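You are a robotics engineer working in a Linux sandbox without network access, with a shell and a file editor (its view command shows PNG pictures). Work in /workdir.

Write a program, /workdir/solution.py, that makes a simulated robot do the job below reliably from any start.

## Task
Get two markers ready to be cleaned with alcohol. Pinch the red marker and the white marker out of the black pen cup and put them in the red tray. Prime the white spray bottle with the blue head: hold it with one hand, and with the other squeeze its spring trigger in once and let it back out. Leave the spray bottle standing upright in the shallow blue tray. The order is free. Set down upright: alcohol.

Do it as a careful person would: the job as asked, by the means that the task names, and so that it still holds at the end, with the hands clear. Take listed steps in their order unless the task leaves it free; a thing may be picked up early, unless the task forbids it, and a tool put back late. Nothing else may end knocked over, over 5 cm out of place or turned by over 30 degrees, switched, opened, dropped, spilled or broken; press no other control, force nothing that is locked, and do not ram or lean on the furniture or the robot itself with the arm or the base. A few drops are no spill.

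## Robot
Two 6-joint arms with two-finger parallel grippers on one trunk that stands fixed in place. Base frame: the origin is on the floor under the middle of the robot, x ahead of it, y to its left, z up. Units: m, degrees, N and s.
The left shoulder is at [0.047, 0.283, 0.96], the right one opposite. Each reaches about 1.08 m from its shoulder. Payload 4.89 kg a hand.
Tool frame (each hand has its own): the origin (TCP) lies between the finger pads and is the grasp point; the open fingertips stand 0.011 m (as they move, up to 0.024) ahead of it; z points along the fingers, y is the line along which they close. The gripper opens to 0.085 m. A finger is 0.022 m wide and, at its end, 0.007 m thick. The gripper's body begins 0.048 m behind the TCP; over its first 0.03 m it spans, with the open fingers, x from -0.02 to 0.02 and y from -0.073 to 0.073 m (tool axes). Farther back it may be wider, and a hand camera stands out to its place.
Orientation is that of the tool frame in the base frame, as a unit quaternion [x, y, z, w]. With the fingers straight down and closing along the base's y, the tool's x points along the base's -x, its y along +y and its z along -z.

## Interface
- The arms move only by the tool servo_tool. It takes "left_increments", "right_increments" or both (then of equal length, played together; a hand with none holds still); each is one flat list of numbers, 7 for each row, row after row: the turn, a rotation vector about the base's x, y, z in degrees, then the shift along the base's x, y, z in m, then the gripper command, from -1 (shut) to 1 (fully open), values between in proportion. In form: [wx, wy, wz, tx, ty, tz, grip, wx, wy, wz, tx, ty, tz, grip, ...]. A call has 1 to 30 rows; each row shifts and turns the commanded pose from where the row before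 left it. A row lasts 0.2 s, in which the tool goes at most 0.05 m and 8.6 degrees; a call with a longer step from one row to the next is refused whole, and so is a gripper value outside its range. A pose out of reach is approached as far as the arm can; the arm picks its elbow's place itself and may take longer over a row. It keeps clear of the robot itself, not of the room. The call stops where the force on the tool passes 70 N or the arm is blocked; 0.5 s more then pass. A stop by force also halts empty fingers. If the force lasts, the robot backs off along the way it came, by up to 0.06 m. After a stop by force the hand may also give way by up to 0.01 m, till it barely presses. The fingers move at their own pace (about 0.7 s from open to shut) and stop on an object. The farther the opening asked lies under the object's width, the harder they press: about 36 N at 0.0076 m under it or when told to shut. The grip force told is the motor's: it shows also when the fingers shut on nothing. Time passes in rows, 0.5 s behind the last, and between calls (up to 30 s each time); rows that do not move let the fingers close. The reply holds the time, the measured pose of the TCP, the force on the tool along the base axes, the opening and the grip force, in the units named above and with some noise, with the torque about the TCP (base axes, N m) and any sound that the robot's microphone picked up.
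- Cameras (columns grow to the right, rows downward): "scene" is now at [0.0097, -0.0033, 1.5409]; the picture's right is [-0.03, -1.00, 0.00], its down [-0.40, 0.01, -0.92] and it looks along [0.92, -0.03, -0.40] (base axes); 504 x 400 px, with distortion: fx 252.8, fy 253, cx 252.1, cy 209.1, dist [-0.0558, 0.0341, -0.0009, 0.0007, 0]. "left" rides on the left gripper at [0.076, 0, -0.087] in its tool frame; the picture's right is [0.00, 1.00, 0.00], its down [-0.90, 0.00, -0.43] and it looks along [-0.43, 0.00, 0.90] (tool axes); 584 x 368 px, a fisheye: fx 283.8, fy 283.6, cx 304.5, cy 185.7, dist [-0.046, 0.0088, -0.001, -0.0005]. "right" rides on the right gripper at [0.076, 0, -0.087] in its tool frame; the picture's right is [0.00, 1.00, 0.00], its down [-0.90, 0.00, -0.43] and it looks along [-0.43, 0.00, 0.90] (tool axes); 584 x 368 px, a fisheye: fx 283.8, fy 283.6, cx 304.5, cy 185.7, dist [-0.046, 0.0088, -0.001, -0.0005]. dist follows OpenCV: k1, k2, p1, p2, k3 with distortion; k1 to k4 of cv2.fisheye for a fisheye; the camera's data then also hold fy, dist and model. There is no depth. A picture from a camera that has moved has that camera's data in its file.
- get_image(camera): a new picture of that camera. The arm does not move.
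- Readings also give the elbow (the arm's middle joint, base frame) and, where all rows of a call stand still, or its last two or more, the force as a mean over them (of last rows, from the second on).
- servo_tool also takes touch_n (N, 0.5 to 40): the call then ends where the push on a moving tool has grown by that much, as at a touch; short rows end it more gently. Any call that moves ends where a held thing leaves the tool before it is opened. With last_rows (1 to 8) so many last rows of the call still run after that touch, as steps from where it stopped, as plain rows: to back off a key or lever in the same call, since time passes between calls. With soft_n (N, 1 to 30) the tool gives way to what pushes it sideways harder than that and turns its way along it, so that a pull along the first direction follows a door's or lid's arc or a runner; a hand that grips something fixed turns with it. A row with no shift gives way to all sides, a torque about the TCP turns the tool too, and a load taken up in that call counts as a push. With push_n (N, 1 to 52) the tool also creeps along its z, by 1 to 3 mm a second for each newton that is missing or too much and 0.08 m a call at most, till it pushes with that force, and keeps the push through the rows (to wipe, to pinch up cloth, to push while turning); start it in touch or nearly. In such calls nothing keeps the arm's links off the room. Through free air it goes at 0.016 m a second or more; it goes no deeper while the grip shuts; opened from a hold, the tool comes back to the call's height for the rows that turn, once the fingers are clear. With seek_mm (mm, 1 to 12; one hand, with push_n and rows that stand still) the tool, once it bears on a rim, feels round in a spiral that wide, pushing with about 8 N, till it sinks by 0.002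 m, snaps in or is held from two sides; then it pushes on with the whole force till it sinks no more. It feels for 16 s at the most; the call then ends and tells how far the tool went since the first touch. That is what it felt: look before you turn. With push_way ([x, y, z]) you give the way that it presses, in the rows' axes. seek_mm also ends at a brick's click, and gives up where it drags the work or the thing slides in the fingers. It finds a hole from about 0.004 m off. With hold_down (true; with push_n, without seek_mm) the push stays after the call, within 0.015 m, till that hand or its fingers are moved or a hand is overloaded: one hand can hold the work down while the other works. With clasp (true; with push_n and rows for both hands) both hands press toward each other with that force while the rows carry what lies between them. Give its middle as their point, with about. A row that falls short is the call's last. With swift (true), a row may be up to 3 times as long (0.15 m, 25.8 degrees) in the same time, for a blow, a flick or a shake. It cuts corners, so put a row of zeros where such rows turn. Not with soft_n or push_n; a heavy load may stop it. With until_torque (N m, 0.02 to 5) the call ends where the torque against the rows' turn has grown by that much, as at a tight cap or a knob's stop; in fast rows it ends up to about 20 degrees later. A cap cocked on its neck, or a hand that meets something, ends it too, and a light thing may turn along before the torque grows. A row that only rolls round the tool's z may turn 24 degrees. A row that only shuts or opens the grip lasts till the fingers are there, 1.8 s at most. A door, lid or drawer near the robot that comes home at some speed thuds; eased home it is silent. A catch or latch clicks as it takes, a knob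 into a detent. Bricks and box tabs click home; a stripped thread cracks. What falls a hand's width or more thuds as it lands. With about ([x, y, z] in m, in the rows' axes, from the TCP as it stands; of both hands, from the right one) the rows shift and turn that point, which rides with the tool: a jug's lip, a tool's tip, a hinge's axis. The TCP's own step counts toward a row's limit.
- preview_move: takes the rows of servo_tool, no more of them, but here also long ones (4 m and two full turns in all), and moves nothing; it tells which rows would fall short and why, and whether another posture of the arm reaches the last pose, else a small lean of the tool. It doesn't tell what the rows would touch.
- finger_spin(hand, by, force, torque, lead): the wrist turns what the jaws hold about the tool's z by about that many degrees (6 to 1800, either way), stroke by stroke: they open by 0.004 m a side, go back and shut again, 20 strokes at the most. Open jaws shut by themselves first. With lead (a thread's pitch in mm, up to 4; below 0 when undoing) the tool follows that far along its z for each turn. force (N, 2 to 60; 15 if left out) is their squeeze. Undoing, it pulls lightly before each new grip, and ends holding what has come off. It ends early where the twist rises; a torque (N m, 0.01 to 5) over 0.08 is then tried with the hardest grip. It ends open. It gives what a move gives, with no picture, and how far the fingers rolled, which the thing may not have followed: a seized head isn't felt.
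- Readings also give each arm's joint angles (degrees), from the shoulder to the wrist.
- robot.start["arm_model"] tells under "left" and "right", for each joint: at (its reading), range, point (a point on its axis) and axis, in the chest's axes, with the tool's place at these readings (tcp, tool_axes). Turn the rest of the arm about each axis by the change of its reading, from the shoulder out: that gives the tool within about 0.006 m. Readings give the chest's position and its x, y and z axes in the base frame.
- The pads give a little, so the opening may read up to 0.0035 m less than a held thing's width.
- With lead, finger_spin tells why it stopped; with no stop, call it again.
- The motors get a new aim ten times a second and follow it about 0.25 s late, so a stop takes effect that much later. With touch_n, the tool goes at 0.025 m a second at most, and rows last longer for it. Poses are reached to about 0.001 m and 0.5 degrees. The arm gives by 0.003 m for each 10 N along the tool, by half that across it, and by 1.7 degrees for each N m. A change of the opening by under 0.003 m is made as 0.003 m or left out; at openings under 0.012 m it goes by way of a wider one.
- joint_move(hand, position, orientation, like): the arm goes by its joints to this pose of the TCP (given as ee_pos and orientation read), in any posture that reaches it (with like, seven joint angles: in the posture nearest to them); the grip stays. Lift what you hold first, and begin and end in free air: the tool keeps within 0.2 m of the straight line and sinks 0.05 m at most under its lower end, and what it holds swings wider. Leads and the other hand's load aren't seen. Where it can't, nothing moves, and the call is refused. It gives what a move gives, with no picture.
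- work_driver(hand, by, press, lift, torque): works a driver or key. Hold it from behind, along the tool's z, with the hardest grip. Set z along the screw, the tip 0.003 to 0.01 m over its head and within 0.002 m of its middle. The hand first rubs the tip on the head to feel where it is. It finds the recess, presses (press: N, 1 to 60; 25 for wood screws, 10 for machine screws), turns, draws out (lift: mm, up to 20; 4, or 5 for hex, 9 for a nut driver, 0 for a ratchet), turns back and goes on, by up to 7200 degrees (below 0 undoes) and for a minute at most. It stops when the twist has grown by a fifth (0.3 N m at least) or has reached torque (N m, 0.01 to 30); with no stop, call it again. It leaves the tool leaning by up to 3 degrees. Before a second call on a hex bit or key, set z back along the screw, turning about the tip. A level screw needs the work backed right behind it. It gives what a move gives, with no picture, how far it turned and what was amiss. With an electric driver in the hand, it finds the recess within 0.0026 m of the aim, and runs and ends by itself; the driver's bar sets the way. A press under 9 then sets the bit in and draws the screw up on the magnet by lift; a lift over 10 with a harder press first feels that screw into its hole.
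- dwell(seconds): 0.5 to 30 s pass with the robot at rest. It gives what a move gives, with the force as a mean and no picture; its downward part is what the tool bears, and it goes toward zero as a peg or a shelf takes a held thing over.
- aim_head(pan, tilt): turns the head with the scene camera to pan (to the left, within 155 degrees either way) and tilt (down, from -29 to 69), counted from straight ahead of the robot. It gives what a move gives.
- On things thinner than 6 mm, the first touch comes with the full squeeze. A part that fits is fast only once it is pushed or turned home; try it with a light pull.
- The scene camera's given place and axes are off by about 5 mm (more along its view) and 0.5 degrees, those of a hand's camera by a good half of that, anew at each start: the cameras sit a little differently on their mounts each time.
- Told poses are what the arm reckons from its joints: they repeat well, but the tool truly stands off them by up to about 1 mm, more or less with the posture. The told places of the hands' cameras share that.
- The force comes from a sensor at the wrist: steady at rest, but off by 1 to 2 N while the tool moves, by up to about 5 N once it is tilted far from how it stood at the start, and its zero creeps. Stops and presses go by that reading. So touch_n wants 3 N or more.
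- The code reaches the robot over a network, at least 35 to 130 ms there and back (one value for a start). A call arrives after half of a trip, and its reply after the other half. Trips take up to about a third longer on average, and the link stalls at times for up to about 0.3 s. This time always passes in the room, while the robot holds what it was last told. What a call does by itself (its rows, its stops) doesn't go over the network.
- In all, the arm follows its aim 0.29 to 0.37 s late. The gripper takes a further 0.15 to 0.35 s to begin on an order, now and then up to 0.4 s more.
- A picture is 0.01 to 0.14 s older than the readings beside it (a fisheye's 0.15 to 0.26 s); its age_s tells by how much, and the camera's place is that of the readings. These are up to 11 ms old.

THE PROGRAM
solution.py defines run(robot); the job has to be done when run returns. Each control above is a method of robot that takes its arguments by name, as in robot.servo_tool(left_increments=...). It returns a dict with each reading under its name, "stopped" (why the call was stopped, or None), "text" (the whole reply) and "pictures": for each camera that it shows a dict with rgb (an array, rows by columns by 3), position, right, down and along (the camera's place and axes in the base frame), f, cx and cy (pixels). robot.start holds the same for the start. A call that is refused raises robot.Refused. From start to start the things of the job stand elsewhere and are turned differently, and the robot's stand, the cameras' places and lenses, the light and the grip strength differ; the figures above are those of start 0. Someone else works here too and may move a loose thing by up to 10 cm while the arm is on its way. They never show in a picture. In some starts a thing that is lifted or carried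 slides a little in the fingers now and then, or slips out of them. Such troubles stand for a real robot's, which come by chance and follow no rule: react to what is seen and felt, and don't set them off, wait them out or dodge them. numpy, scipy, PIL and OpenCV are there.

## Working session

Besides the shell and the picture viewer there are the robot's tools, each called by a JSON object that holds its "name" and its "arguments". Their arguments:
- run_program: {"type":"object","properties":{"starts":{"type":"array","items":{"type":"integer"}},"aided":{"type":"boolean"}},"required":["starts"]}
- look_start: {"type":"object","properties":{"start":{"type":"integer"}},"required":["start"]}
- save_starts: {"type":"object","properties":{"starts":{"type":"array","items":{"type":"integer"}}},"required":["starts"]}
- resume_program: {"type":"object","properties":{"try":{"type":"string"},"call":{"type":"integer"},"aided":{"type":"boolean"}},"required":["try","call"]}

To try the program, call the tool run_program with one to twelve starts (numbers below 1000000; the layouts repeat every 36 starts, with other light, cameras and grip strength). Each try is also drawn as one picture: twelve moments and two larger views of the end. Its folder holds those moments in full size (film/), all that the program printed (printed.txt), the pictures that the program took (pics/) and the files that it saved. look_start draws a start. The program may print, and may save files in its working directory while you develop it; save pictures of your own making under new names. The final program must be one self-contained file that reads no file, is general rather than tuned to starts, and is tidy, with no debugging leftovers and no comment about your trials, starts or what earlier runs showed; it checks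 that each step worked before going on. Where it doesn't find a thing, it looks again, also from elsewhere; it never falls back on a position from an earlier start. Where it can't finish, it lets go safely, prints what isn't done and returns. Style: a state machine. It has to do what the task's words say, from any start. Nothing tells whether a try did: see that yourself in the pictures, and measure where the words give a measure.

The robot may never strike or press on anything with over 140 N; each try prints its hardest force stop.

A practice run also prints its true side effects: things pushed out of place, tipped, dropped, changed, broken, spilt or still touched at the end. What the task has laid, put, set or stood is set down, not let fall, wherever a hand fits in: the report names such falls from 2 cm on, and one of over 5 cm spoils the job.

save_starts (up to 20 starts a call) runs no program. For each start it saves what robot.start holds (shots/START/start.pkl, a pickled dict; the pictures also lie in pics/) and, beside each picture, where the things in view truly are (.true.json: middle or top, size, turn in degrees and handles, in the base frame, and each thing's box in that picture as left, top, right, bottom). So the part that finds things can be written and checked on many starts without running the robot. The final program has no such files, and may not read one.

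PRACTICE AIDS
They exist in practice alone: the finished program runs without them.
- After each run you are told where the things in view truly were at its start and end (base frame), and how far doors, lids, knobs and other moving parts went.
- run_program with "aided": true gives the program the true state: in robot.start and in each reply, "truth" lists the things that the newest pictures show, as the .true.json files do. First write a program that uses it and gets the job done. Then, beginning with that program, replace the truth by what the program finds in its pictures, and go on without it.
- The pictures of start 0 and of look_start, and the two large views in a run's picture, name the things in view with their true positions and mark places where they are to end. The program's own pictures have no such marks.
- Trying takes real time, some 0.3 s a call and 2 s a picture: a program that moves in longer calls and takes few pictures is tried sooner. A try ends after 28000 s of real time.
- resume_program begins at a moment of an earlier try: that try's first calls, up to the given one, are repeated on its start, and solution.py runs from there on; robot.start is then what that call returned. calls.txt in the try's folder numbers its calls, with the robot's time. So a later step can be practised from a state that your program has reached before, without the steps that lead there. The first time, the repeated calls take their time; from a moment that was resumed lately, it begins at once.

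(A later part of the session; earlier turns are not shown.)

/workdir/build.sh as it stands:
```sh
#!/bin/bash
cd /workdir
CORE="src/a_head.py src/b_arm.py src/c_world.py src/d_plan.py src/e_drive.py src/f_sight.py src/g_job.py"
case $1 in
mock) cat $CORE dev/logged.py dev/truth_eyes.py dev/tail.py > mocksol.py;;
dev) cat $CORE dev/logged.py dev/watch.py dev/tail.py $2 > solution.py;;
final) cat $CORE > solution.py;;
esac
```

{"name": "run_program", "arguments": {"starts": [174,1002,171,164,163,170], "aided": true}}

```text
start 174: the program ran to its end; ended at 295 s after 100 calls; force stops 0; side effects: none; picture: runs/051_start174/film.png
truly, at the start (base frame, m): alcohol sprayer middle [1.044, -0.159, 1.156], turned 71.0 degrees; drip tray top [0.67, -0.383, 1.054], turned 80.0 degrees; marker pen middle [0.824, 0.13, 1.129], turned 0.0 degrees; red tray middle [0.925, 0.455, 1.067], turned -105.0 degrees; marker pen middle [0.803, 0.142, 1.129], turned 0.0 degrees; wet resin figure middle [0.677, -0.344, 1.08], turned -100.0 degrees
truly, at the end (base frame, m): alcohol sprayer middle [0.734, -0.124, 1.156], turned 33.0 degrees; alcohol sprayer trigger middle [0.709, -0.14, 1.217], turned to -0.0 degrees (shut 0.0, open 20.0); drip tray top [0.67, -0.383, 1.054], turned 80.0 degrees; marker pen middle [0.824, 0.13, 1.129], turned 0.0 degrees; red tray middle [0.925, 0.455, 1.067], turned -105.0 degrees; marker pen middle [0.803, 0.142, 1.129], turned 0.0 degrees; pen cup middle [0.81, 0.13, 1.097], turned 0.0 degrees; tape roll middle [1.0, 0.1, 1.062], turned 0.0 degrees; wet resin figure middle [0.677, -0.344, 1.08], turned -100.0 degrees; marker pen middle [1.05, 0.125, 1.057], turned 0.0 degrees; drip tray middle [0.67, -0.383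, 1.062], turned 80.0 degrees
truly, parts that move: alcohol sprayer trigger turns from 0 (shut) to 20 (open) degrees: -0 at the start, -0 to -0 on the way, -0 at the end
TAKE_BOTTLE: the spray bottle has slid far in the right hand

start 1002: the program ran to its end; ended at 269 s after 92 calls; force stops 0; side effects: none; picture: runs/051_start1002/film.png
truly, at the start (base frame, m): alcohol sprayer middle [1.044, -0.159, 1.156], turned 71.0 degrees; alcohol sprayer trigger middle [1.034, -0.187, 1.217], turned to -0.0 degrees (shut 0.0, open 20.0); drip tray top [0.67, -0.383, 1.054], turned 80.0 degrees; marker pen middle [0.824, 0.13, 1.129], turned 0.0 degrees; red tray middle [0.925, 0.455, 1.067], turned -105.0 degrees; marker pen middle [0.803, 0.142, 1.129], turned 0.0 degrees; wet resin figure middle [0.677, -0.344, 1.08], turned -100.0 degrees; pen cup middle [0.81, 0.13, 1.097], turned 0.0 degrees
truly, at the end (base frame, m): alcohol sprayer middle [0.732, -0.124, 1.156], turned 27.0 degrees; alcohol sprayer trigger middle [0.705, -0.137, 1.217], turned to -0.0 degrees (shut 0.0, open 20.0); drip tray top [0.67, -0.383, 1.054], turned 80.0 degrees; marker pen middle [0.824, 0.13, 1.129], turned 0.0 degrees; red tray middle [0.925, 0.455, 1.067], turned -105.0 degrees; marker pen middle [0.803, 0.142, 1.129], turned 0.0 degrees; pen cup middle [0.81, 0.13, 1.097], turned 0.0 degrees; wet resin figure middle [0.677, -0.344, 1.08], turned -100.0 degrees; drip tray middle [0.67, -0.383, 1.062], turned 80.0 degrees; tape roll middle [1.0, 0.1, 1.062], turned 0.0 degrees; wet resin figure middle [0.66, -0.442, 1.08], turned -100.0 degrees
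truly, parts that move: alcohol sprayer trigger turns from 0 (shut) to 20 (open) degrees: -0 at the start, -0 to -0 on the way, -0 at the end

start 171: the program ran to its end; ended at 442 s after 141 calls; force stops 0; side effects: wet figure tipped; picture: runs/051_start171/film.png
truly, at the start (base frame, m): alcohol sprayer middle [0.994, -0.221, 1.156], turned -72.0 degrees; alcohol sprayer trigger middle [0.985, -0.193, 1.217], turned to -0.0 degrees (shut 0.0, open 20.0); drip tray top [0.675, -0.125, 1.054], turned 42.0 degrees; marker pen middle [0.824, 0.13, 1.129], turned 0.0 degrees; red tray middle [0.61, 0.336, 1.067], turned 51.0 degrees; marker pen middle [0.803, 0.142, 1.129], turned 0.0 degrees; wet resin figure middle [0.631, -0.165, 1.08], turned -138.0 degrees; drip tray middle [0.675, -0.125, 1.062], turned 42.0 degrees; wet resin figure middle [0.705, -0.098, 1.08], turned -138.0 degrees
truly, at the end (base frame, m): alcohol sprayer middle [0.607, 0.038, 1.156], turned -3.0 degrees; alcohol sprayer trigger middle [0.577, 0.04, 1.217], turned to -0.0 degrees (shut 0.0, open 20.0); drip tray top [0.675, -0.125, 1.054], turned 42.0 degrees; marker pen middle [0.824, 0.13, 1.129], turned 0.0 degrees; red tray middle [0.61, 0.336, 1.067], turned 51.0 degrees; marker pen middle [0.803, 0.142, 1.129], turned 0.0 degrees; wet resin figure middle [0.742, -0.075, 1.07], turned -31.0 degrees; wet resin figure middle [0.631, -0.165, 1.08], turned -138.0 degrees; drip tray middle [0.675, -0.125, 1.062], turned 42.0 degrees; pen cup middle [0.81, 0.13, 1.097], turned 0.0 degrees; tape roll middle [1.0, 0.1, 1.062], turned 0.0 degrees
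truly, parts that move: alcohol sprayer trigger turns from 0 (shut) to 20 (open) degrees: -0 at the start, -0 to -0 on the way, -0 at the end
PUT_ASIDE: the spray bottle has slid far in the right hand
MEASURE: the spray bottle is not where it should be
MEASURE: the spray bottle is not where it should be

start 164: the program ran to its end; ended at 232 s after 85 calls; force stops 0; side effects: none; picture: runs/051_start164/film.png
truly, at the start (base frame, m): alcohol sprayer middle [1.035, -0.126, 1.156], turned -151.0 degrees; alcohol sprayer trigger middle [1.061, -0.111, 1.217], turned to -0.0 degrees (shut 0.0, open 20.0); drip tray top [0.731, -0.311, 1.054], turned -124.0 degrees; marker pen middle [0.774, 0.08, 1.129], turned 0.0 degrees; red tray middle [0.6, 0.414, 1.067], turned -18.0 degrees; marker pen middle [0.753, 0.092, 1.129], turned 0.0 degrees
truly, at the end (base frame, m): alcohol sprayer middle [0.908, -0.122, 1.156], turned 179.0 degrees; alcohol sprayer trigger middle [0.938, -0.123, 1.217], turned to -0.0 degrees (shut 0.0, open 20.0); drip tray top [0.731, -0.311, 1.054], turned -124.0 degrees; marker pen middle [0.774, 0.08, 1.129], turned 0.0 degrees; red tray middle [0.6, 0.414, 1.067], turned -18.0 degrees; marker pen middle [0.753, 0.092, 1.129], turned 0.0 degrees; wet resin figure middle [0.764, -0.261, 1.08], turned 56.0 degrees; drip tray middle [0.731, -0.311, 1.062], turned -124.0 degrees; wet resin figure middle [0.709, -0.344, 1.08], turned 56.0 degrees; tape roll middle [0.95, 0.05, 1.062], turned 0.0 degrees; pen cup middle [0.76, 0.08, 1.097], turned 0.0 degrees; marker pen middle [1.0, 0.075, 1.057], turned 0.0 degrees
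truly, parts that move: alcohol sprayer trigger turns from 0 (shut) to 20 (open) degrees: -0 at the start, -0 to -0 on the way, -0 at the end

start 163: the program ran to its end; ended at 342 s after 111 calls; force stops 0; side effects: none; picture: runs/051_start163/film.png
truly, at the start (base frame, m): alcohol sprayer middle [1.007, -0.018, 1.156], turned -131.0 degrees; alcohol sprayer trigger middle [1.027, 0.005, 1.217], turned to -0.0 degrees (shut 0.0, open 20.0); drip tray top [0.772, -0.464, 1.054], turned -105.0 degrees; marker pen middle [0.874, 0.13, 1.129], turned 0.0 degrees; red tray middle [0.834, 0.388, 1.067], turned 44.0 degrees; marker pen middle [0.853, 0.142, 1.129], turned 0.0 degrees
truly, at the end (base frame, m): alcohol sprayer middle [0.778, -0.459, 1.16], turned 157.0 degrees; alcohol sprayer trigger middle [0.805, -0.47, 1.221], turned to -0.0 degrees (shut 0.0, open 20.0); drip tray top [0.772, -0.464, 1.054], turned -105.0 degrees; marker pen middle [0.874, 0.13, 1.129], turned 0.0 degrees; red tray middle [0.834, 0.388, 1.067], turned 44.0 degrees; marker pen middle [0.853, 0.142, 1.129], turned 0.0 degrees
truly, parts that move: alcohol sprayer trigger turns from 0 (shut) to 20 (open) degrees: -0 at the start, -0 to 20 on the way, -0 at the end
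Not done: the white marker is not in the red tray; the red marker is not in the red tray.

start 170: the program ran to its end; ended at 259 s after 95 calls; force stops 0; side effects: none; picture: runs/051_start170/film.png
truly, at the start (base frame, m): alcohol sprayer middle [0.942, -0.104, 1.156], turned -41.0 degrees; alcohol sprayer trigger middle [0.919, -0.085, 1.217], turned to -0.0 degrees (shut 0.0, open 20.0); marker pen middle [0.874, 0.08, 1.129], turned 0.0 degrees; red tray middle [0.859, 0.366, 1.067], turned -105.0 degrees; marker pen middle [0.853, 0.092, 1.129], turned 0.0 degrees
truly, at the end (base frame, m): alcohol sprayer middle [0.812, -0.158, 1.156], turned -13.0 degrees; alcohol sprayer trigger middle [0.783, -0.152, 1.217], turned to -0.0 degrees (shut 0.0, open 20.0); drip tray top [0.977, -0.3, 1.054], turned -143.0 degrees; marker pen middle [0.874, 0.08, 1.129], turned 0.0 degrees; red tray middle [0.859, 0.366, 1.067], turned -105.0 degrees; marker pen middle [0.853, 0.092, 1.129], turned 0.0 degrees; wet resin figure middle [0.945, -0.324, 1.08], turned 37.0 degrees; drip tray middle [0.977, -0.3, 1.062], turned -143.0 degrees; wet resin figure middle [1.025, -0.264, 1.08], turned 37.0 degrees; pen cup middle [0.86, 0.08, 1.097], turned 0.0 degrees
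truly, parts that move: alcohol sprayer trigger turns from 0 (shut) to 20 (open) degrees: -0 at the start, -0 to -0 on the way, -0 at the end
PUT_ASIDE: the bottle had to be put back
```

```bash
cd /workdir && ./build.sh final; for d in runs/051_*; do echo $d; grep -h "SETBACK\|measure spray" $d/log.txt | cut -c1-150; grep -h -B6 "^grip[lr]" $d/log.txt | grep -v "^ *comp" | sed 's/L\[[^]]*\] 0.08[0-9./]* //; s/R\[[^]]*\] 0.08[0-9./]* $//' | cut -c1-150; done
```

```text
runs/051_start1002
  * measure spray bottle [1.047, -0.151, 1.05] z[0.0, 0.0, 1.0] y-110 0.50/0.85 ERR [0, -1, 0] off 2
  * measure spray bottle [0.94, -0.24, 1.05] z[0.0, 0.0, 1.0] y-131 0.40/0.92 ERR [-1, -2, 0] off 4
  * measure spray bottle [0.739, -0.12, 1.05] z[0.0, 0.0, 1.0] y-153 0.45/0.91 ERR [-2, -1, 0] off 2
  * moved? spray bottle False 0.45/1.00 d4
  [43] servo_tool t=121.1 [('r', 19)] 
  [44] servo_tool t=124.1 [('r', 7)] R[1.0331, -0.1496, 1.1745] 0.042/30.6 
  [45] servo_tool t=126.1 [('r', 7)] R[1.0337, -0.1493, 1.2142] 0.042/31.0 
        alcohol s [1.045, -0.159, 1.196] y71.0 t0  | HOLD [-1, 1, 1] F[-5.0, -2.9, -1.3]
gripr124/105
--
  * moved? spray bottle False 0.25/0.91 d1
  [69] servo_tool t=203.7 [('r', 20)] 
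  [70] servo_tool t=206.6 [('r', 7)] R[0.9302, -0.25, 1.1744] 0.042/30.7 
        alcohol s [0.933, -0.246, 1.156] y46.0 t0 
  [71] servo_tool t=208.6 [('r', 7)] R[0.9308, -0.2499, 1.2145] 0.042/30.2 
        alcohol s [0.934, -0.245, 1.196] y46.0 t0  | HOLD [-1, 1, 2] F[-4.4, -1.5, -4.2]
gripr124/180
runs/051_start163
  * measure spray bottle [1.001, -0.025, 1.05] z[0.0, 0.0, 1.0] y46 0.46/0.98 ERR [1, 1, 0] off 4
  * measure spray bottle [0.943, -0.08, 1.05] z[0.0, 0.0, 1.0] y17 0.45/1.00 ERR [3, -1, 0] off 4
  * measure spray bottle [0.771, -0.455, 1.054] z[0.0, 0.0, 1.0] y-23 0.47/0.97 ERR [2, 0, 0] off 2
  * moved? spray bottle False 0.39/0.78 d3
  [44] servo_tool t=120.2 [('r', 19)] 
  [45] servo_tool t=123.1 [('r', 7)] R[0.9903, -0.0352, 1.1241] 0.05/33.8 
        alcohol s [1.007, -0.016, 1.156] y-133.0 t0 
  [46] servo_tool t=125.3 [('r', 7)] R[0.9905, -0.0357, 1.1639] 0.05/33.1 
        alcohol s [1.008, -0.016, 1.196] y-133.0 t0  | HOLD [-2, 1, 1] F[-1.9, -1.1, -2.5]
gripr75/0
--
  * moved? spray bottle False 0.50/0.65 d6
  [71] servo_tool t=202.9 [('r', 20)] 
  [72] servo_tool t=205.7 [('r', 7)] R[0.9362, -0.0822, 1.1246] 0.05/33.2 
        alcohol s [0.951, -0.078, 1.156] y-164.0 t0 
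  [73] servo_tool t=207.8 [('r', 7)] R[0.9364, -0.0824, 1.1647] 0.05/33.4 
        alcohol s [0.952, -0.078, 1.196] y-164.0 t0  | HOLD [0, 0, -2] F[-2.6, -2.4, -0.9]
gripr75/0
runs/051_start164
  * measure spray bottle [1.03, -0.128, 1.05] z[0.0, 0.0, 1.0] y25 0.46/1.00 ERR [4, 3, 0] off 7
  * measure spray bottle [0.902, -0.119, 1.05] z[0.0, 0.0, 1.0] y2 0.46/1.00 ERR [3, 1, 0] off 4
  * measure spray bottle [0.901, -0.12, 1.05] z[0.0, 0.0, 1.0] y1 0.46/1.00 ERR [3, 2, 0] off 5
  [38] servo_tool t=101.6 [('r', 19)] 
  [39] servo_tool t=104.6 [('r', 7)] R[1.0102, -0.1362, 1.1246] 0.0499/33.8 
        alcohol s [1.036, -0.124, 1.156] y-154.0 t0 
  [40] servo_tool t=106.9 [('r', 7)] R[1.0103, -0.1359, 1.1641] 0.0499/33.5 
        alcohol s [1.036, -0.123, 1.195] y-154.0 t0  | HOLD [1, 1, -2] F[-1.9, -0.8, -4.7]
gripr75/0
--
  * moved? spray bottle False 0.34/0.99 d3
  [63] servo_tool t=171.9 [('r', 19)] 
  [64] servo_tool t=174.9 [('r', 7)] R[0.8998, -0.1327, 1.1746] 0.0413/33.5 
        alcohol s [0.911, -0.121, 1.156] y-180.0 t0 
  [65] servo_tool t=177.0 [('r', 7)] R[0.8997, -0.1321, 1.2145] 0.0413/33.4 
        alcohol s [0.912, -0.12, 1.196] y-180.0 t0  | HOLD [1, 0, -2] F[-1.2, -1.2, -5.0]
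gripr124/75
runs/051_start170
  * measure spray bottle [0.949, -0.109, 1.05] z[0.0, 0.0, 1.0] y138 0.51/0.96 ERR [-1, 2, 0] off 2
  * measure spray bottle [0.82, -0.159, 1.05] z[0.0, 0.0, 1.0] y167 0.48/0.92 ERR [-1, 1, 0] off 2
SETBACK the bottle had to be put back
  * measure spray bottle [0.822, -0.159, 1.05] z[0.0, 0.0, 1.0] y167 0.44/0.92 ERR [0, 2, 0] off 2
  * moved? spray bottle False 0.48/0.93 d1
  [44] servo_tool t=115.1 [('r', 19)] 
  [45] servo_tool t=117.8 [('r', 7)] R[0.9392, -0.1189, 1.1743] 0.0419/33.3 
        alcohol s [0.941, -0.103, 1.156] y-40.0 t0 
  [46] servo_tool t=119.8 [('r', 7)] R[0.9399, -0.1197, 1.2146] 0.0419/33.6 
        alcohol s [0.942, -0.104, 1.196] y-40.0 t0  | HOLD [0, -1, -1] F[0.0, 4.4, 0.5]
gripr124/-90
--
  * moved? spray bottle False 0.27/0.88 d3
  [71] servo_tool t=195.0 [('l', 20)] 
  [72] servo_tool t=198.1 [('l', 7)] L[0.805, -0.1561, 1.1756] 0.0416/34.2 
        alcohol s [0.812, -0.157, 1.156] y-13.0 t0 
  [73] servo_tool t=200.2 [('l', 7)] L[0.8051, -0.1566, 1.2153] 0.0416/33.4 
        alcohol s [0.812, -0.158, 1.196] y-13.0 t0  | HOLD [0, 0, 3] F[1.0, -2.6, -1.8]
gripl124/180
runs/051_start171
  * measure spray bottle [0.998, -0.23, 1.05] z[0.0, 0.0, 1.0] y104 0.55/0.97 ERR [0, 1, 0] off 4
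SETBACK the spray bottle has slid far in the right hand
  * measure spray bottle [0.84, -0.142, 1.075] z[-0.34, -0.94, 0.0] y-20 - ERR [134, 6, -38] off 132
SETBACK the spray bottle is not where it should be
  * measure spray bottle [0.703, -0.149, 1.111] z[0.41, -0.9, -0.12] y-76 0.41/0.82 ERR [-3, -1, -1] off 7
  * measure spray bottle [0.703, -0.149, 1.111] z[0.41, -0.9, -0.12] y-76 - ERR [-3, -1, -1] off 7
SETBACK the spray bottle is not where it should be
  * measure spray bottle [0.704, -0.15, 1.112] z[0.4, -0.91, -0.13] y-70 0.38/0.94 ERR [-1, -2, -1] off 5
  * measure spray bottle [0.617, 0.039, 1.05] z[0.0, 0.0, 1.0] y178 0.52/0.92 ERR [0, 2, 0] off 2
  * moved? spray bottle False 0.50/0.95 d0
  [40] servo_tool t=105.3 [('r', 20)] 
  [41] servo_tool t=107.9 [('r', 7)] R[0.9836, -0.2337, 1.1747] 0.0431/38.4 
        alcohol s [0.994, -0.222, 1.156] y-72.0 t0 
  [42] servo_tool t=109.9 [('r', 7)] R[0.9841, -0.2333, 1.2142] 0.0431/37.9 
        alcohol s [0.995, -0.222, 1.195] y-72.0 t0  | HOLD [1, -2, 0] F[0.4, 1.2, -2.6]
gripr124/-90
--
  * moved? blue tray False 0.74/0.48 d5
  [113] servo_tool t=361.1 [('r', 20)] 
  [114] servo_tool t=363.9 [('r', 7)] R[0.7536, -0.2653, 1.1109] 0.0409/38.6 
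        alcohol s [0.745, -0.246, 1.108] y132.0 t98 
  [115] servo_tool t=365.9 [('r', 7)] R[0.7538, -0.2648, 1.1507] 0.0403/37.4 
        alcohol s [0.744, -0.244, 1.148] y-106.0 t87  | HOLD [3, -1, 3] F[1.3, -0.4, -3.3]
gripr124/180
runs/051_start174
  * measure spray bottle [1.048, -0.151, 1.05] z[0.0, 0.0, 1.0] y-112 0.47/0.93 ERR [1, -2, 0] off 4
SETBACK the spray bottle has slid far in the right hand
  * measure spray bottle [0.91, -0.206, 1.05] z[0.0, 0.0, 1.0] y-126 0.38/0.94 ERR [-1, -2, 0] off 4
  * measure spray bottle [0.743, -0.121, 1.05] z[0.0, 0.0, 1.0] y-146 0.40/1.00 ERR [0, -2, 0] off 3
  [76] get_image right
  * moved? spray bottle False 0.24/0.93 d7
  [77] servo_tool t=229.4 [('r', 20)] 
  [78] servo_tool t=232.6 [('r', 7)] R[0.9012, -0.2173, 1.1755] 0.042/38.1 
  [79] servo_tool t=234.8 [('r', 7)] R[0.9005, -0.2167, 1.2149] 0.042/37.8 
        alcohol s [0.905, -0.212, 1.195] y57.0 t0  | HOLD [0, -1, 3] F[2.0, -1.5, -3.8]
gripr124/180
```

```bash
cd /workdir && grep -A32 -m1 "^gripr124" runs/051_start171/log.txt | grep -v "LAST\|cpu" | sed 's/L\[[^]]*\] 0.08[0-9./]* //' | cut -c1-230; grep -B8 -A14 -m1 "SETBACK" runs/051_start174/log.txt | grep -v "LAST\|cpu" | sed 's/L\[[^]]*\] 0.08[0-9./]* //' | cut -c1-200;  sed -n '/    def sweep/,$p' src/c_world.py
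```

```text
gripr124/-90
== put_aside
  [43] servo_tool t=115.6 [('l', 25)] R[0.9842, -0.2334, 1.2147] 0.0431/38.7 
        alcohol s [0.995, -0.222, 1.196] y-72.0 t0  | HOLD [0, -2, -1] F[0.6, 1.2, -2.0]
  [44] get_image left
  [45] get_image right
  * hold slide 0 here 0.37 slid 0.35 swung 0.38 dist [0.37, 0.12] spray bottle [0.998, -0.23, 1.09] z[0.0, 0.0, 1.0] y105 - ERR [-1, 1, 0] off 5
  [46] servo_tool t=125.0 [('l', 25)] R[0.9842, -0.2333, 1.2146] 0.0431/38.9 
        HOLD [0, -2, -1] F[0.5, 1.1, -1.7]
  [47] servo_tool t=128.3 [('r', 10)] R[0.9497, -0.1074, 1.2157] 0.0332/2.2 stopped in row 10 (right hand): the held thing left the tool
        alcohol s [0.958, -0.107, 1.158] y-70.0 t11  | HOLD [39, -12, 8] F[0.1, 0.3, 3.3]
  [48] dwell t=130.3 [] R[0.9498, -0.1076, 1.2156] 0.0332/39.0 
        alcohol s [0.958, -0.107, 1.158] y-70.0 t10  | HOLD [39, -11, 8] F[0.6, 0.1, 0.8]
SETBACK the spray bottle has slid far in the right hand
== recover
== survey
  [49] aim_head t=131.7 [] R[0.9498, -0.1076, 1.2156] 0.0332/38.6 
        HOLD [39, -11, 8] F[0.6, 0.3, 0.5]
  [50] get_image scene
  * moved? red tray False 0.65/1.00 d10
  * moved? pen cup False 0.76/0.92 d13
  * moved? blue tray False 0.47/1.00 d6
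== put_aside
  [51] servo_tool t=137.0 [('l', 22)] R[0.9498, -0.1077, 1.2156] 0.0329/38.8 
        HOLD [39, -11, 8] F[0.5, 0.8, 0.5]
  [52] get_image left
  [53] get_image right
  * hold slide 0 here 0.07 slid 0.24 swung 0.25 dist [0.37, 0.12] spray bottle [0.964, -0.104, 1.091] z[-0.0, -0.0, 1.0] y105 - ERR [-4, 29, 36] off 53
  [42] servo_tool t=120.4 [('r', 20)] R[1.0329, -0.1481, 1.1751] 0.0852/0.2 
        computer  [1.442, -0.315, 1.092] y90.0 t0 
  [43] servo_tool t=123.8 [('r', 7)] R[1.0328, -0.1482, 1.175] 0.042/38.3 
        alcohol s [1.044, -0.158, 1.156] y71.0 t0 
  [44] servo_tool t=125.6 [('r', 7)] R[1.0338, -0.1482, 1.2145] 0.0312/12.5 stopped in row 7 (right hand): the held thing left the tool
        alcohol s [1.045, -0.156, 1.157] y74.0 t3  | HOLD [36, 3, 14] F[2.4, -2.1, -1.4]
  [45] dwell t=127.7 [] R[1.0338, -0.148, 1.2143] 0.0308/39.0 
        alcohol s [1.045, -0.157, 1.157] y73.0 t2  | HOLD [36, 2, 14] F[1.8, -1.8, -1.1]
SETBACK the spray bottle has slid far in the right hand
== recover
== survey
  [46] aim_head t=129.1 [] R[1.0338, -0.148, 1.2143] 0.0308/38.8 
        HOLD [36, 2, 14] F[2.0, -1.9, -1.1]
  [47] get_image scene
  * moved? red tray False 0.51/1.00 d3
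  * moved? pen cup False 0.82/0.90 d9
  * moved? blue tray False 0.34/0.20 d4
== put_aside
  [48] servo_tool t=134.7 [('l', 22)] R[1.0339, -0.1481, 1.2142] 0.0308/39.0 
    def sweep(self, arm, flipped, start, goal, **how):
        """The gaps along a straight move of the tool; -inf if the arm cannot follow it."""
        joints = arm.inverse(line(start, goal), flipped)
        if not np.all(np.abs(np.diff(joints, axis=0)) < 25):
            return np.array([-np.inf])
        return self.clearance(arm, joints, **how)

    def route(self, arm, goal, level=False, scatter=False):
        """Legs (rows of joint angles) that lead the arm to the goal in its present posture, or None.

        The legs run straight in the joints; level legs run straight in the room, so that a load stays upright.
        A load is carried low and away from the desk's edge, as far as that can be done. The stops between the legs
        lie above and beside the two ends or, with scatter, anywhere near them. Costlier routes are tried more sparsely.
        """
        if np.isnan(goal[0]):
            return None
        start, flipped, margin = arm.joints, arm.flipped, 0.02 if arm.held else 0.03
        how = dict(load=arm.load, partner=self.other(arm).cloud(), sag=arm.sag)
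        ends = [arm.forward(start), arm.forward(goal)]
        end_gaps = self.clearance(arm, [start, goal], **how)
        if end_gaps[1] < -0.002:
            return None
        stops = [[start], [goal]]
        for pose, other, found in zip(ends, ends[::-1], stops):
            back, onward = (unit((place - pose[:3, 3]) * [1, 1, 0]) for place in (arm.mount, other[:3, 3]))
            steps = [reach * back + side * np.cross(UP, back) for reach, side in SWERVES]
            steps += [0.06 * onward, 0.11 * onward]
            if level:
                steps += [0.13 * way(heading_of(pose[:3, 1]) + turn) for turn in range(0, 360, 90)]
            poses = shifted(pose, np.array([rise * UP + step for rise in RISES for step in steps][1:]))
            if scatter:
                poses = arm.forward(self.random.normal(found[0], 20, (150, 6)))
            joints = arm.inverse(poses, flipped)
            found.extend(joints[self.clearance(arm, joints, **how) > margin])
        chains = [[start, a, b, b, goal] for a, b in itertools.product(*stops)]
        if not level:
            chains += [[start, a, REST[flipped], b, goal] for a, b in itertools.product(stops[0][::5], stops[1][::5])]
        steps = np.linalg.norm(np.diff(chains, axis=1) * JOINT_WEIGHTS, axis=2)
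        places = arm.forward(np.array(chains)[:, 1:-1])[..., :3, 3]
        risk = places[..., 2] + np.maximum(self.desk.read(self.desk.beyond, places) + 0.15, 0)
        costs = steps.sum(axis=1) + 5 * np.count_nonzero(steps, axis=1) + bool(arm.held) * risk @ [1000, 500, 500]
        legs, least_room = {}, min(joint_room(start).min(), 0) - 2

        def leg(a, b):
            key = (a.tobytes(), b.tobytes())
            if key not in legs:
                if level:
                    joints = np.vstack([a, arm.inverse(line(arm.forward(a), arm.forward(b), 0.02), flipped)[1:]])
                else:
                    joints = np.linspace(a, b, int(np.abs((b - a) * JOINT_WEIGHTS).max() / 3) + 2)
                legs[key] = None
                if np.all(np.abs(np.diff(joints, axis=0)) < 25) and joint_room(joints).min() > least_room:
                    poses = arm.forward(joints)
                    needed = margin
                    for pose, gap in zip(ends, end_gaps):
                        distance, angle = apart(pose[None], poses)
                        away = np.maximum(distance + angle / 500 - 0.03, 0)
                        needed = np.minimum(needed, gap - 0.003 + 0.05 * away)
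                    if all(np.all(self.clearance(arm, joints[part], **how) >= needed[part])
                           for part in (slice(2, None, 5), slice(None))):
                        legs[key] = joints
            return legs[key]

        routes = ([(a, b) for a, b in itertools.pairwise(chains[number]) if a is not b] for number in np.argsort(costs))
        routes = (pairs for pairs in routes if leg(*pairs[0]) is not None and leg(*pairs[-1]) is not None)
        for rank, pairs in enumerate(routes):
            if rank % (1 + rank // 100) == 0 and all(leg(a, b) is not None for a, b in pairs):
                return [leg(a, b) for a, b in pairs]
        return None
```

```bash
cd /workdir && ls && wc -l src/*.py && diff -r src src_v10 | head -50
```

```text
R.pkl
R0.pkl
R1.pkl
a.txt
all.sh
all.txt
all_new.txt
b.txt
build.sh
cal.py
cal0.pkl
cal1.pkl
cal2.py
cams.pkl
cast.pkl
cast.py
col.py
cov.py
cov2.py
d1.py
d2.py
dbg.py
dev
ds.py
e.py
e1.py
e10.py
e11.py
e2.py
e3.py
e4.py
e5.py
e6.py
e7.py
e8.py
e9.py
ed.py
ev1.py
ev10.py
ev11.py
ev12.py
ev13.py
ev2.py
ev3.py
ev4.py
ev5.py
ev6.py
ev7.py
ev8.py
ev9.py
explib.py
extra.json
final_v10.py
final_v8.py
final_v9.py
fp.py
grips.py
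gw.py
holds.py
kin.py
lg.sh
lie.sh
lt.pkl
lt.py
m.png
m1.txt
m2.txt
mock.py
mocksol.py
mont.py
moved.py
o1.txt
o2.txt
pics
pr.py
rep.py
resume.py
rl.py
runs
samples.pkl
shots
show.sh
solution.py
src
src_v1
src_v10
src_v2
src_v3
src_v4
src_v5
src_v6
src_v7
src_v8
src_v9
start0
summ.py
t.pkl
t.py
t.txt
t1.py
t2.py
t3.py
t4.py
tm.pkl
tm.py
tq.pkl
tq.py
ts.pkl
ts.py
ts2.py
v
v.png
v1.png
vis.py
vl.py
wd.py
  278 src/a_head.py
  160 src/b_arm.py
  177 src/c_world.py
  344 src/d_plan.py
  139 src/e_drive.py
  389 src/f_sight.py
  445 src/g_job.py
 1932 total
diff -r src/d_plan.py src_v10/d_plan.py
160,161c160
<         rise = 0.016 * np.sin(np.radians(pitch)) * (height == SHOULDER)  # This keeps the fingertips above the body.
<         self.pose = self.first_pose = aimed((height + rise) * UP - short * way(face), face, pitch, camera_up)
---
>         self.pose = self.first_pose = aimed(height * UP - short * way(face), face, pitch, camera_up)
205c204
<     shoulder = [SHOULDER], range(75, 286, 15), [0.014], [(True, 0), (True, 8), (False, 20)]
---
>     shoulder = [SHOULDER], range(75, 286, 15), [0.011], [(True, 0), (True, 8), (False, 16)]
```

```bash
cd /workdir && grep -A70 -m1 "^gripr124" runs/051_start171/log.txt | cut -c1-220
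```

```text
gripr124/-90
   cpu 0.6
== put_aside
  [43] servo_tool t=115.6 [('l', 25)] L[0.8715, -0.0105, 1.2898] 0.0853/0.0 R[0.9842, -0.2334, 1.2147] 0.0431/38.7 
        alcohol s [0.995, -0.222, 1.196] y-72.0 t0  | HOLD [0, -2, -1] F[0.6, 1.2, -2.0]
  [44] get_image left
  [45] get_image right
  * hold slide 0 here 0.37 slid 0.35 swung 0.38 dist [0.37, 0.12] spray bottle [0.998, -0.23, 1.09] z[0.0, 0.0, 1.0] y105 - ERR [-1, 1, 0] off 5
  [46] servo_tool t=125.0 [('l', 25)] L[0.3378, 0.356, 1.4582] 0.0853/0.0 R[0.9842, -0.2333, 1.2146] 0.0431/38.9 
        HOLD [0, -2, -1] F[0.5, 1.1, -1.7]
  [47] servo_tool t=128.3 [('r', 10)] L[0.3375, 0.3562, 1.4582] 0.0853/0.1 R[0.9497, -0.1074, 1.2157] 0.0332/2.2 stopped in row 10 (right hand): the held thing left the tool
        alcohol s [0.958, -0.107, 1.158] y-70.0 t11  | HOLD [39, -12, 8] F[0.1, 0.3, 3.3]
  [48] dwell t=130.3 [] L[0.3379, 0.3561, 1.4582] 0.0853/0.1 R[0.9498, -0.1076, 1.2156] 0.0332/39.0 
        alcohol s [0.958, -0.107, 1.158] y-70.0 t10  | HOLD [39, -11, 8] F[0.6, 0.1, 0.8]
SETBACK the spray bottle has slid far in the right hand
   LAST t: 130.3 / left_ee_pos: [0.3379, 0.3561, 1.4582] / left_orientation: [-0.13, 0.992, 0.001, 0.003] / left_wrist_force: [-0.5, 0.2, -0.5] / left_mean force: [-0.39, -0.1, -0.37] / left_moment: [-0.02, -0.09, 0.02] 
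   cpu 4.7
== recover
   cpu 0.0
== survey
  [49] aim_head t=131.7 [] L[0.3379, 0.3561, 1.4582] 0.0853/0.1 R[0.9498, -0.1076, 1.2156] 0.0332/38.6 
        HOLD [39, -11, 8] F[0.6, 0.3, 0.5]
  [50] get_image scene
  * moved? red tray False 0.65/1.00 d10
  * moved? pen cup False 0.76/0.92 d13
  * moved? blue tray False 0.47/1.00 d6
   cpu 0.2
== put_aside
  [51] servo_tool t=137.0 [('l', 22)] L[0.8503, 0.0932, 1.3332] 0.0853/0.1 R[0.9498, -0.1077, 1.2156] 0.0329/38.8 
        HOLD [39, -11, 8] F[0.5, 0.8, 0.5]
  [52] get_image left
  [53] get_image right
  * hold slide 0 here 0.07 slid 0.24 swung 0.25 dist [0.37, 0.12] spray bottle [0.964, -0.104, 1.091] z[-0.0, -0.0, 1.0] y105 - ERR [-4, 29, 36] off 53
  [54] servo_tool t=146.0 [('l', 22)] L[0.3369, 0.3561, 1.4579] 0.0853/0.1 R[0.9498, -0.1075, 1.2156] 0.0329/38.6 
        alcohol s [0.958, -0.106, 1.158] y-70.0 t10  | HOLD [39, -11, 8] F[0.3, 0.6, 0.8]
  [55] servo_tool t=151.4 [('r', 18)] L[0.3373, 0.3562, 1.4578] 0.0853/0.0 R[0.7043, 0.0374, 1.2944] 0.0304/38.3 
        alcohol s [0.699, 0.043, 1.239] y-22.0 t4  | HOLD [39, -2, 1] F[2.8, 0.4, -2.1]
  [56] servo_tool t=153.8 [('r', 9)] L[0.3373, 0.3562, 1.4578] 0.0853/0.1 R[0.6541, 0.0678, 1.2141] 0.0304/38.4 
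        alcohol s [0.648, 0.074, 1.159] y-22.0 t5  | HOLD [38, -2, 2] F[2.8, 0.2, -1.9]
  [57] servo_tool t=154.9 [('r', 7)] L[0.3373, 0.3562, 1.4578] 0.0853/0.0 R[0.653, 0.0679, 1.2134] 0.0304/38.6 stopped in row 3 (right hand): the force on the tool changed by as much as was asked
        alcohol s [0.647, 0.074, 1.158] y-22.0 t5  | HOLD [39, -2, 2] F[2.4, 0.0, -1.2]
  [58] servo_tool t=156.5 [('r', 5)] L[0.3373, 0.3562, 1.4578] 0.0853/0.1 R[0.6533, 0.0682, 1.2137] 0.0304/38.8 
        HOLD [39, -2, 1] F[2.6, 0.3, -1.9]
  [59] servo_tool t=158.9 [('r', 7)] L[0.3373, 0.3562, 1.4578] 0.0853/0.1 R[0.6533, 0.068, 1.2137] 0.0428/0.2 
        alcohol s [0.647, 0.073, 1.158] y-20.0 t5 
  [60] servo_tool t=161.1 [('r', 8)] L[0.3372, 0.3562, 1.4579] 0.0853/0.1 R[0.6532, 0.0679, 1.1798] 0.0428/0.0 
        alcohol s [0.64, 0.067, 1.156] y-30.0 t0 
  [61] servo_tool t=163.8 [('r', 7)] L[0.3373, 0.3562, 1.4578] 0.0853/0.1 R[0.6534, 0.068, 1.1795] 0.0849/0.0 
        alcohol s [0.624, 0.069, 1.157] y-29.0 t2 
  [62] servo_tool t=167.0 [('r', 13)] L[0.3372, 0.3562, 1.4578] 0.0853/0.2 R[0.6114, -0.0048, 1.2108] 0.0853/0.4 
        alcohol s [0.582, 0.023, 1.16] y-20.0 t16 
   cpu 5.2
== survey
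  [63] servo_tool t=172.6 [('r', 25)] L[0.3372, 0.3562, 1.4578] 0.0853/0.0 R[0.337, -0.3552, 1.4582] 0.0853/0.0 
        alcohol s [0.747, -0.246, 1.108] y132.0 t98 
  [64] aim_head t=173.7 [] L[0.3372, 0.3562, 1.4578] 0.0853/0.0 R[0.3372, -0.3552, 1.458] 0.0853/0.1 
  [65] get_image scene
  * moved? spray bottle True 0.00/0.91 d1
  * locate spray bottle [0.84, -0.142, 1.075] z[-0.34, -0.94, 0.0] y-20 0.38/0.98 ERR [134, 6, -38] off 132
  * moved? red tray False 0.63/1.00 d9
  * moved? pen cup False 0.77/0.92 d14
  * moved? blue tray False 0.48/1.00 d6
   cpu 4.0
== choose
   cpu 0.0
== measure
  [66] servo_tool t=182.5 [('r', 20)] L[0.3372, 0.3562, 1.4579] 0.0853/0.0 R[0.7749, -0.247, 1.2215] 0.0853/0.1 
        wet resin [0.742, -0.075, 1.07] y-31.0 t94 
  [67] get_image right
  [68] servo_tool t=186.7 [('r', 17)] L[0.3373, 0.356, 1.4578] 0.0853/0.1 R[0.7794, -0.326, 1.2024] 0.0853/0.0 
  [69] get_image right
```

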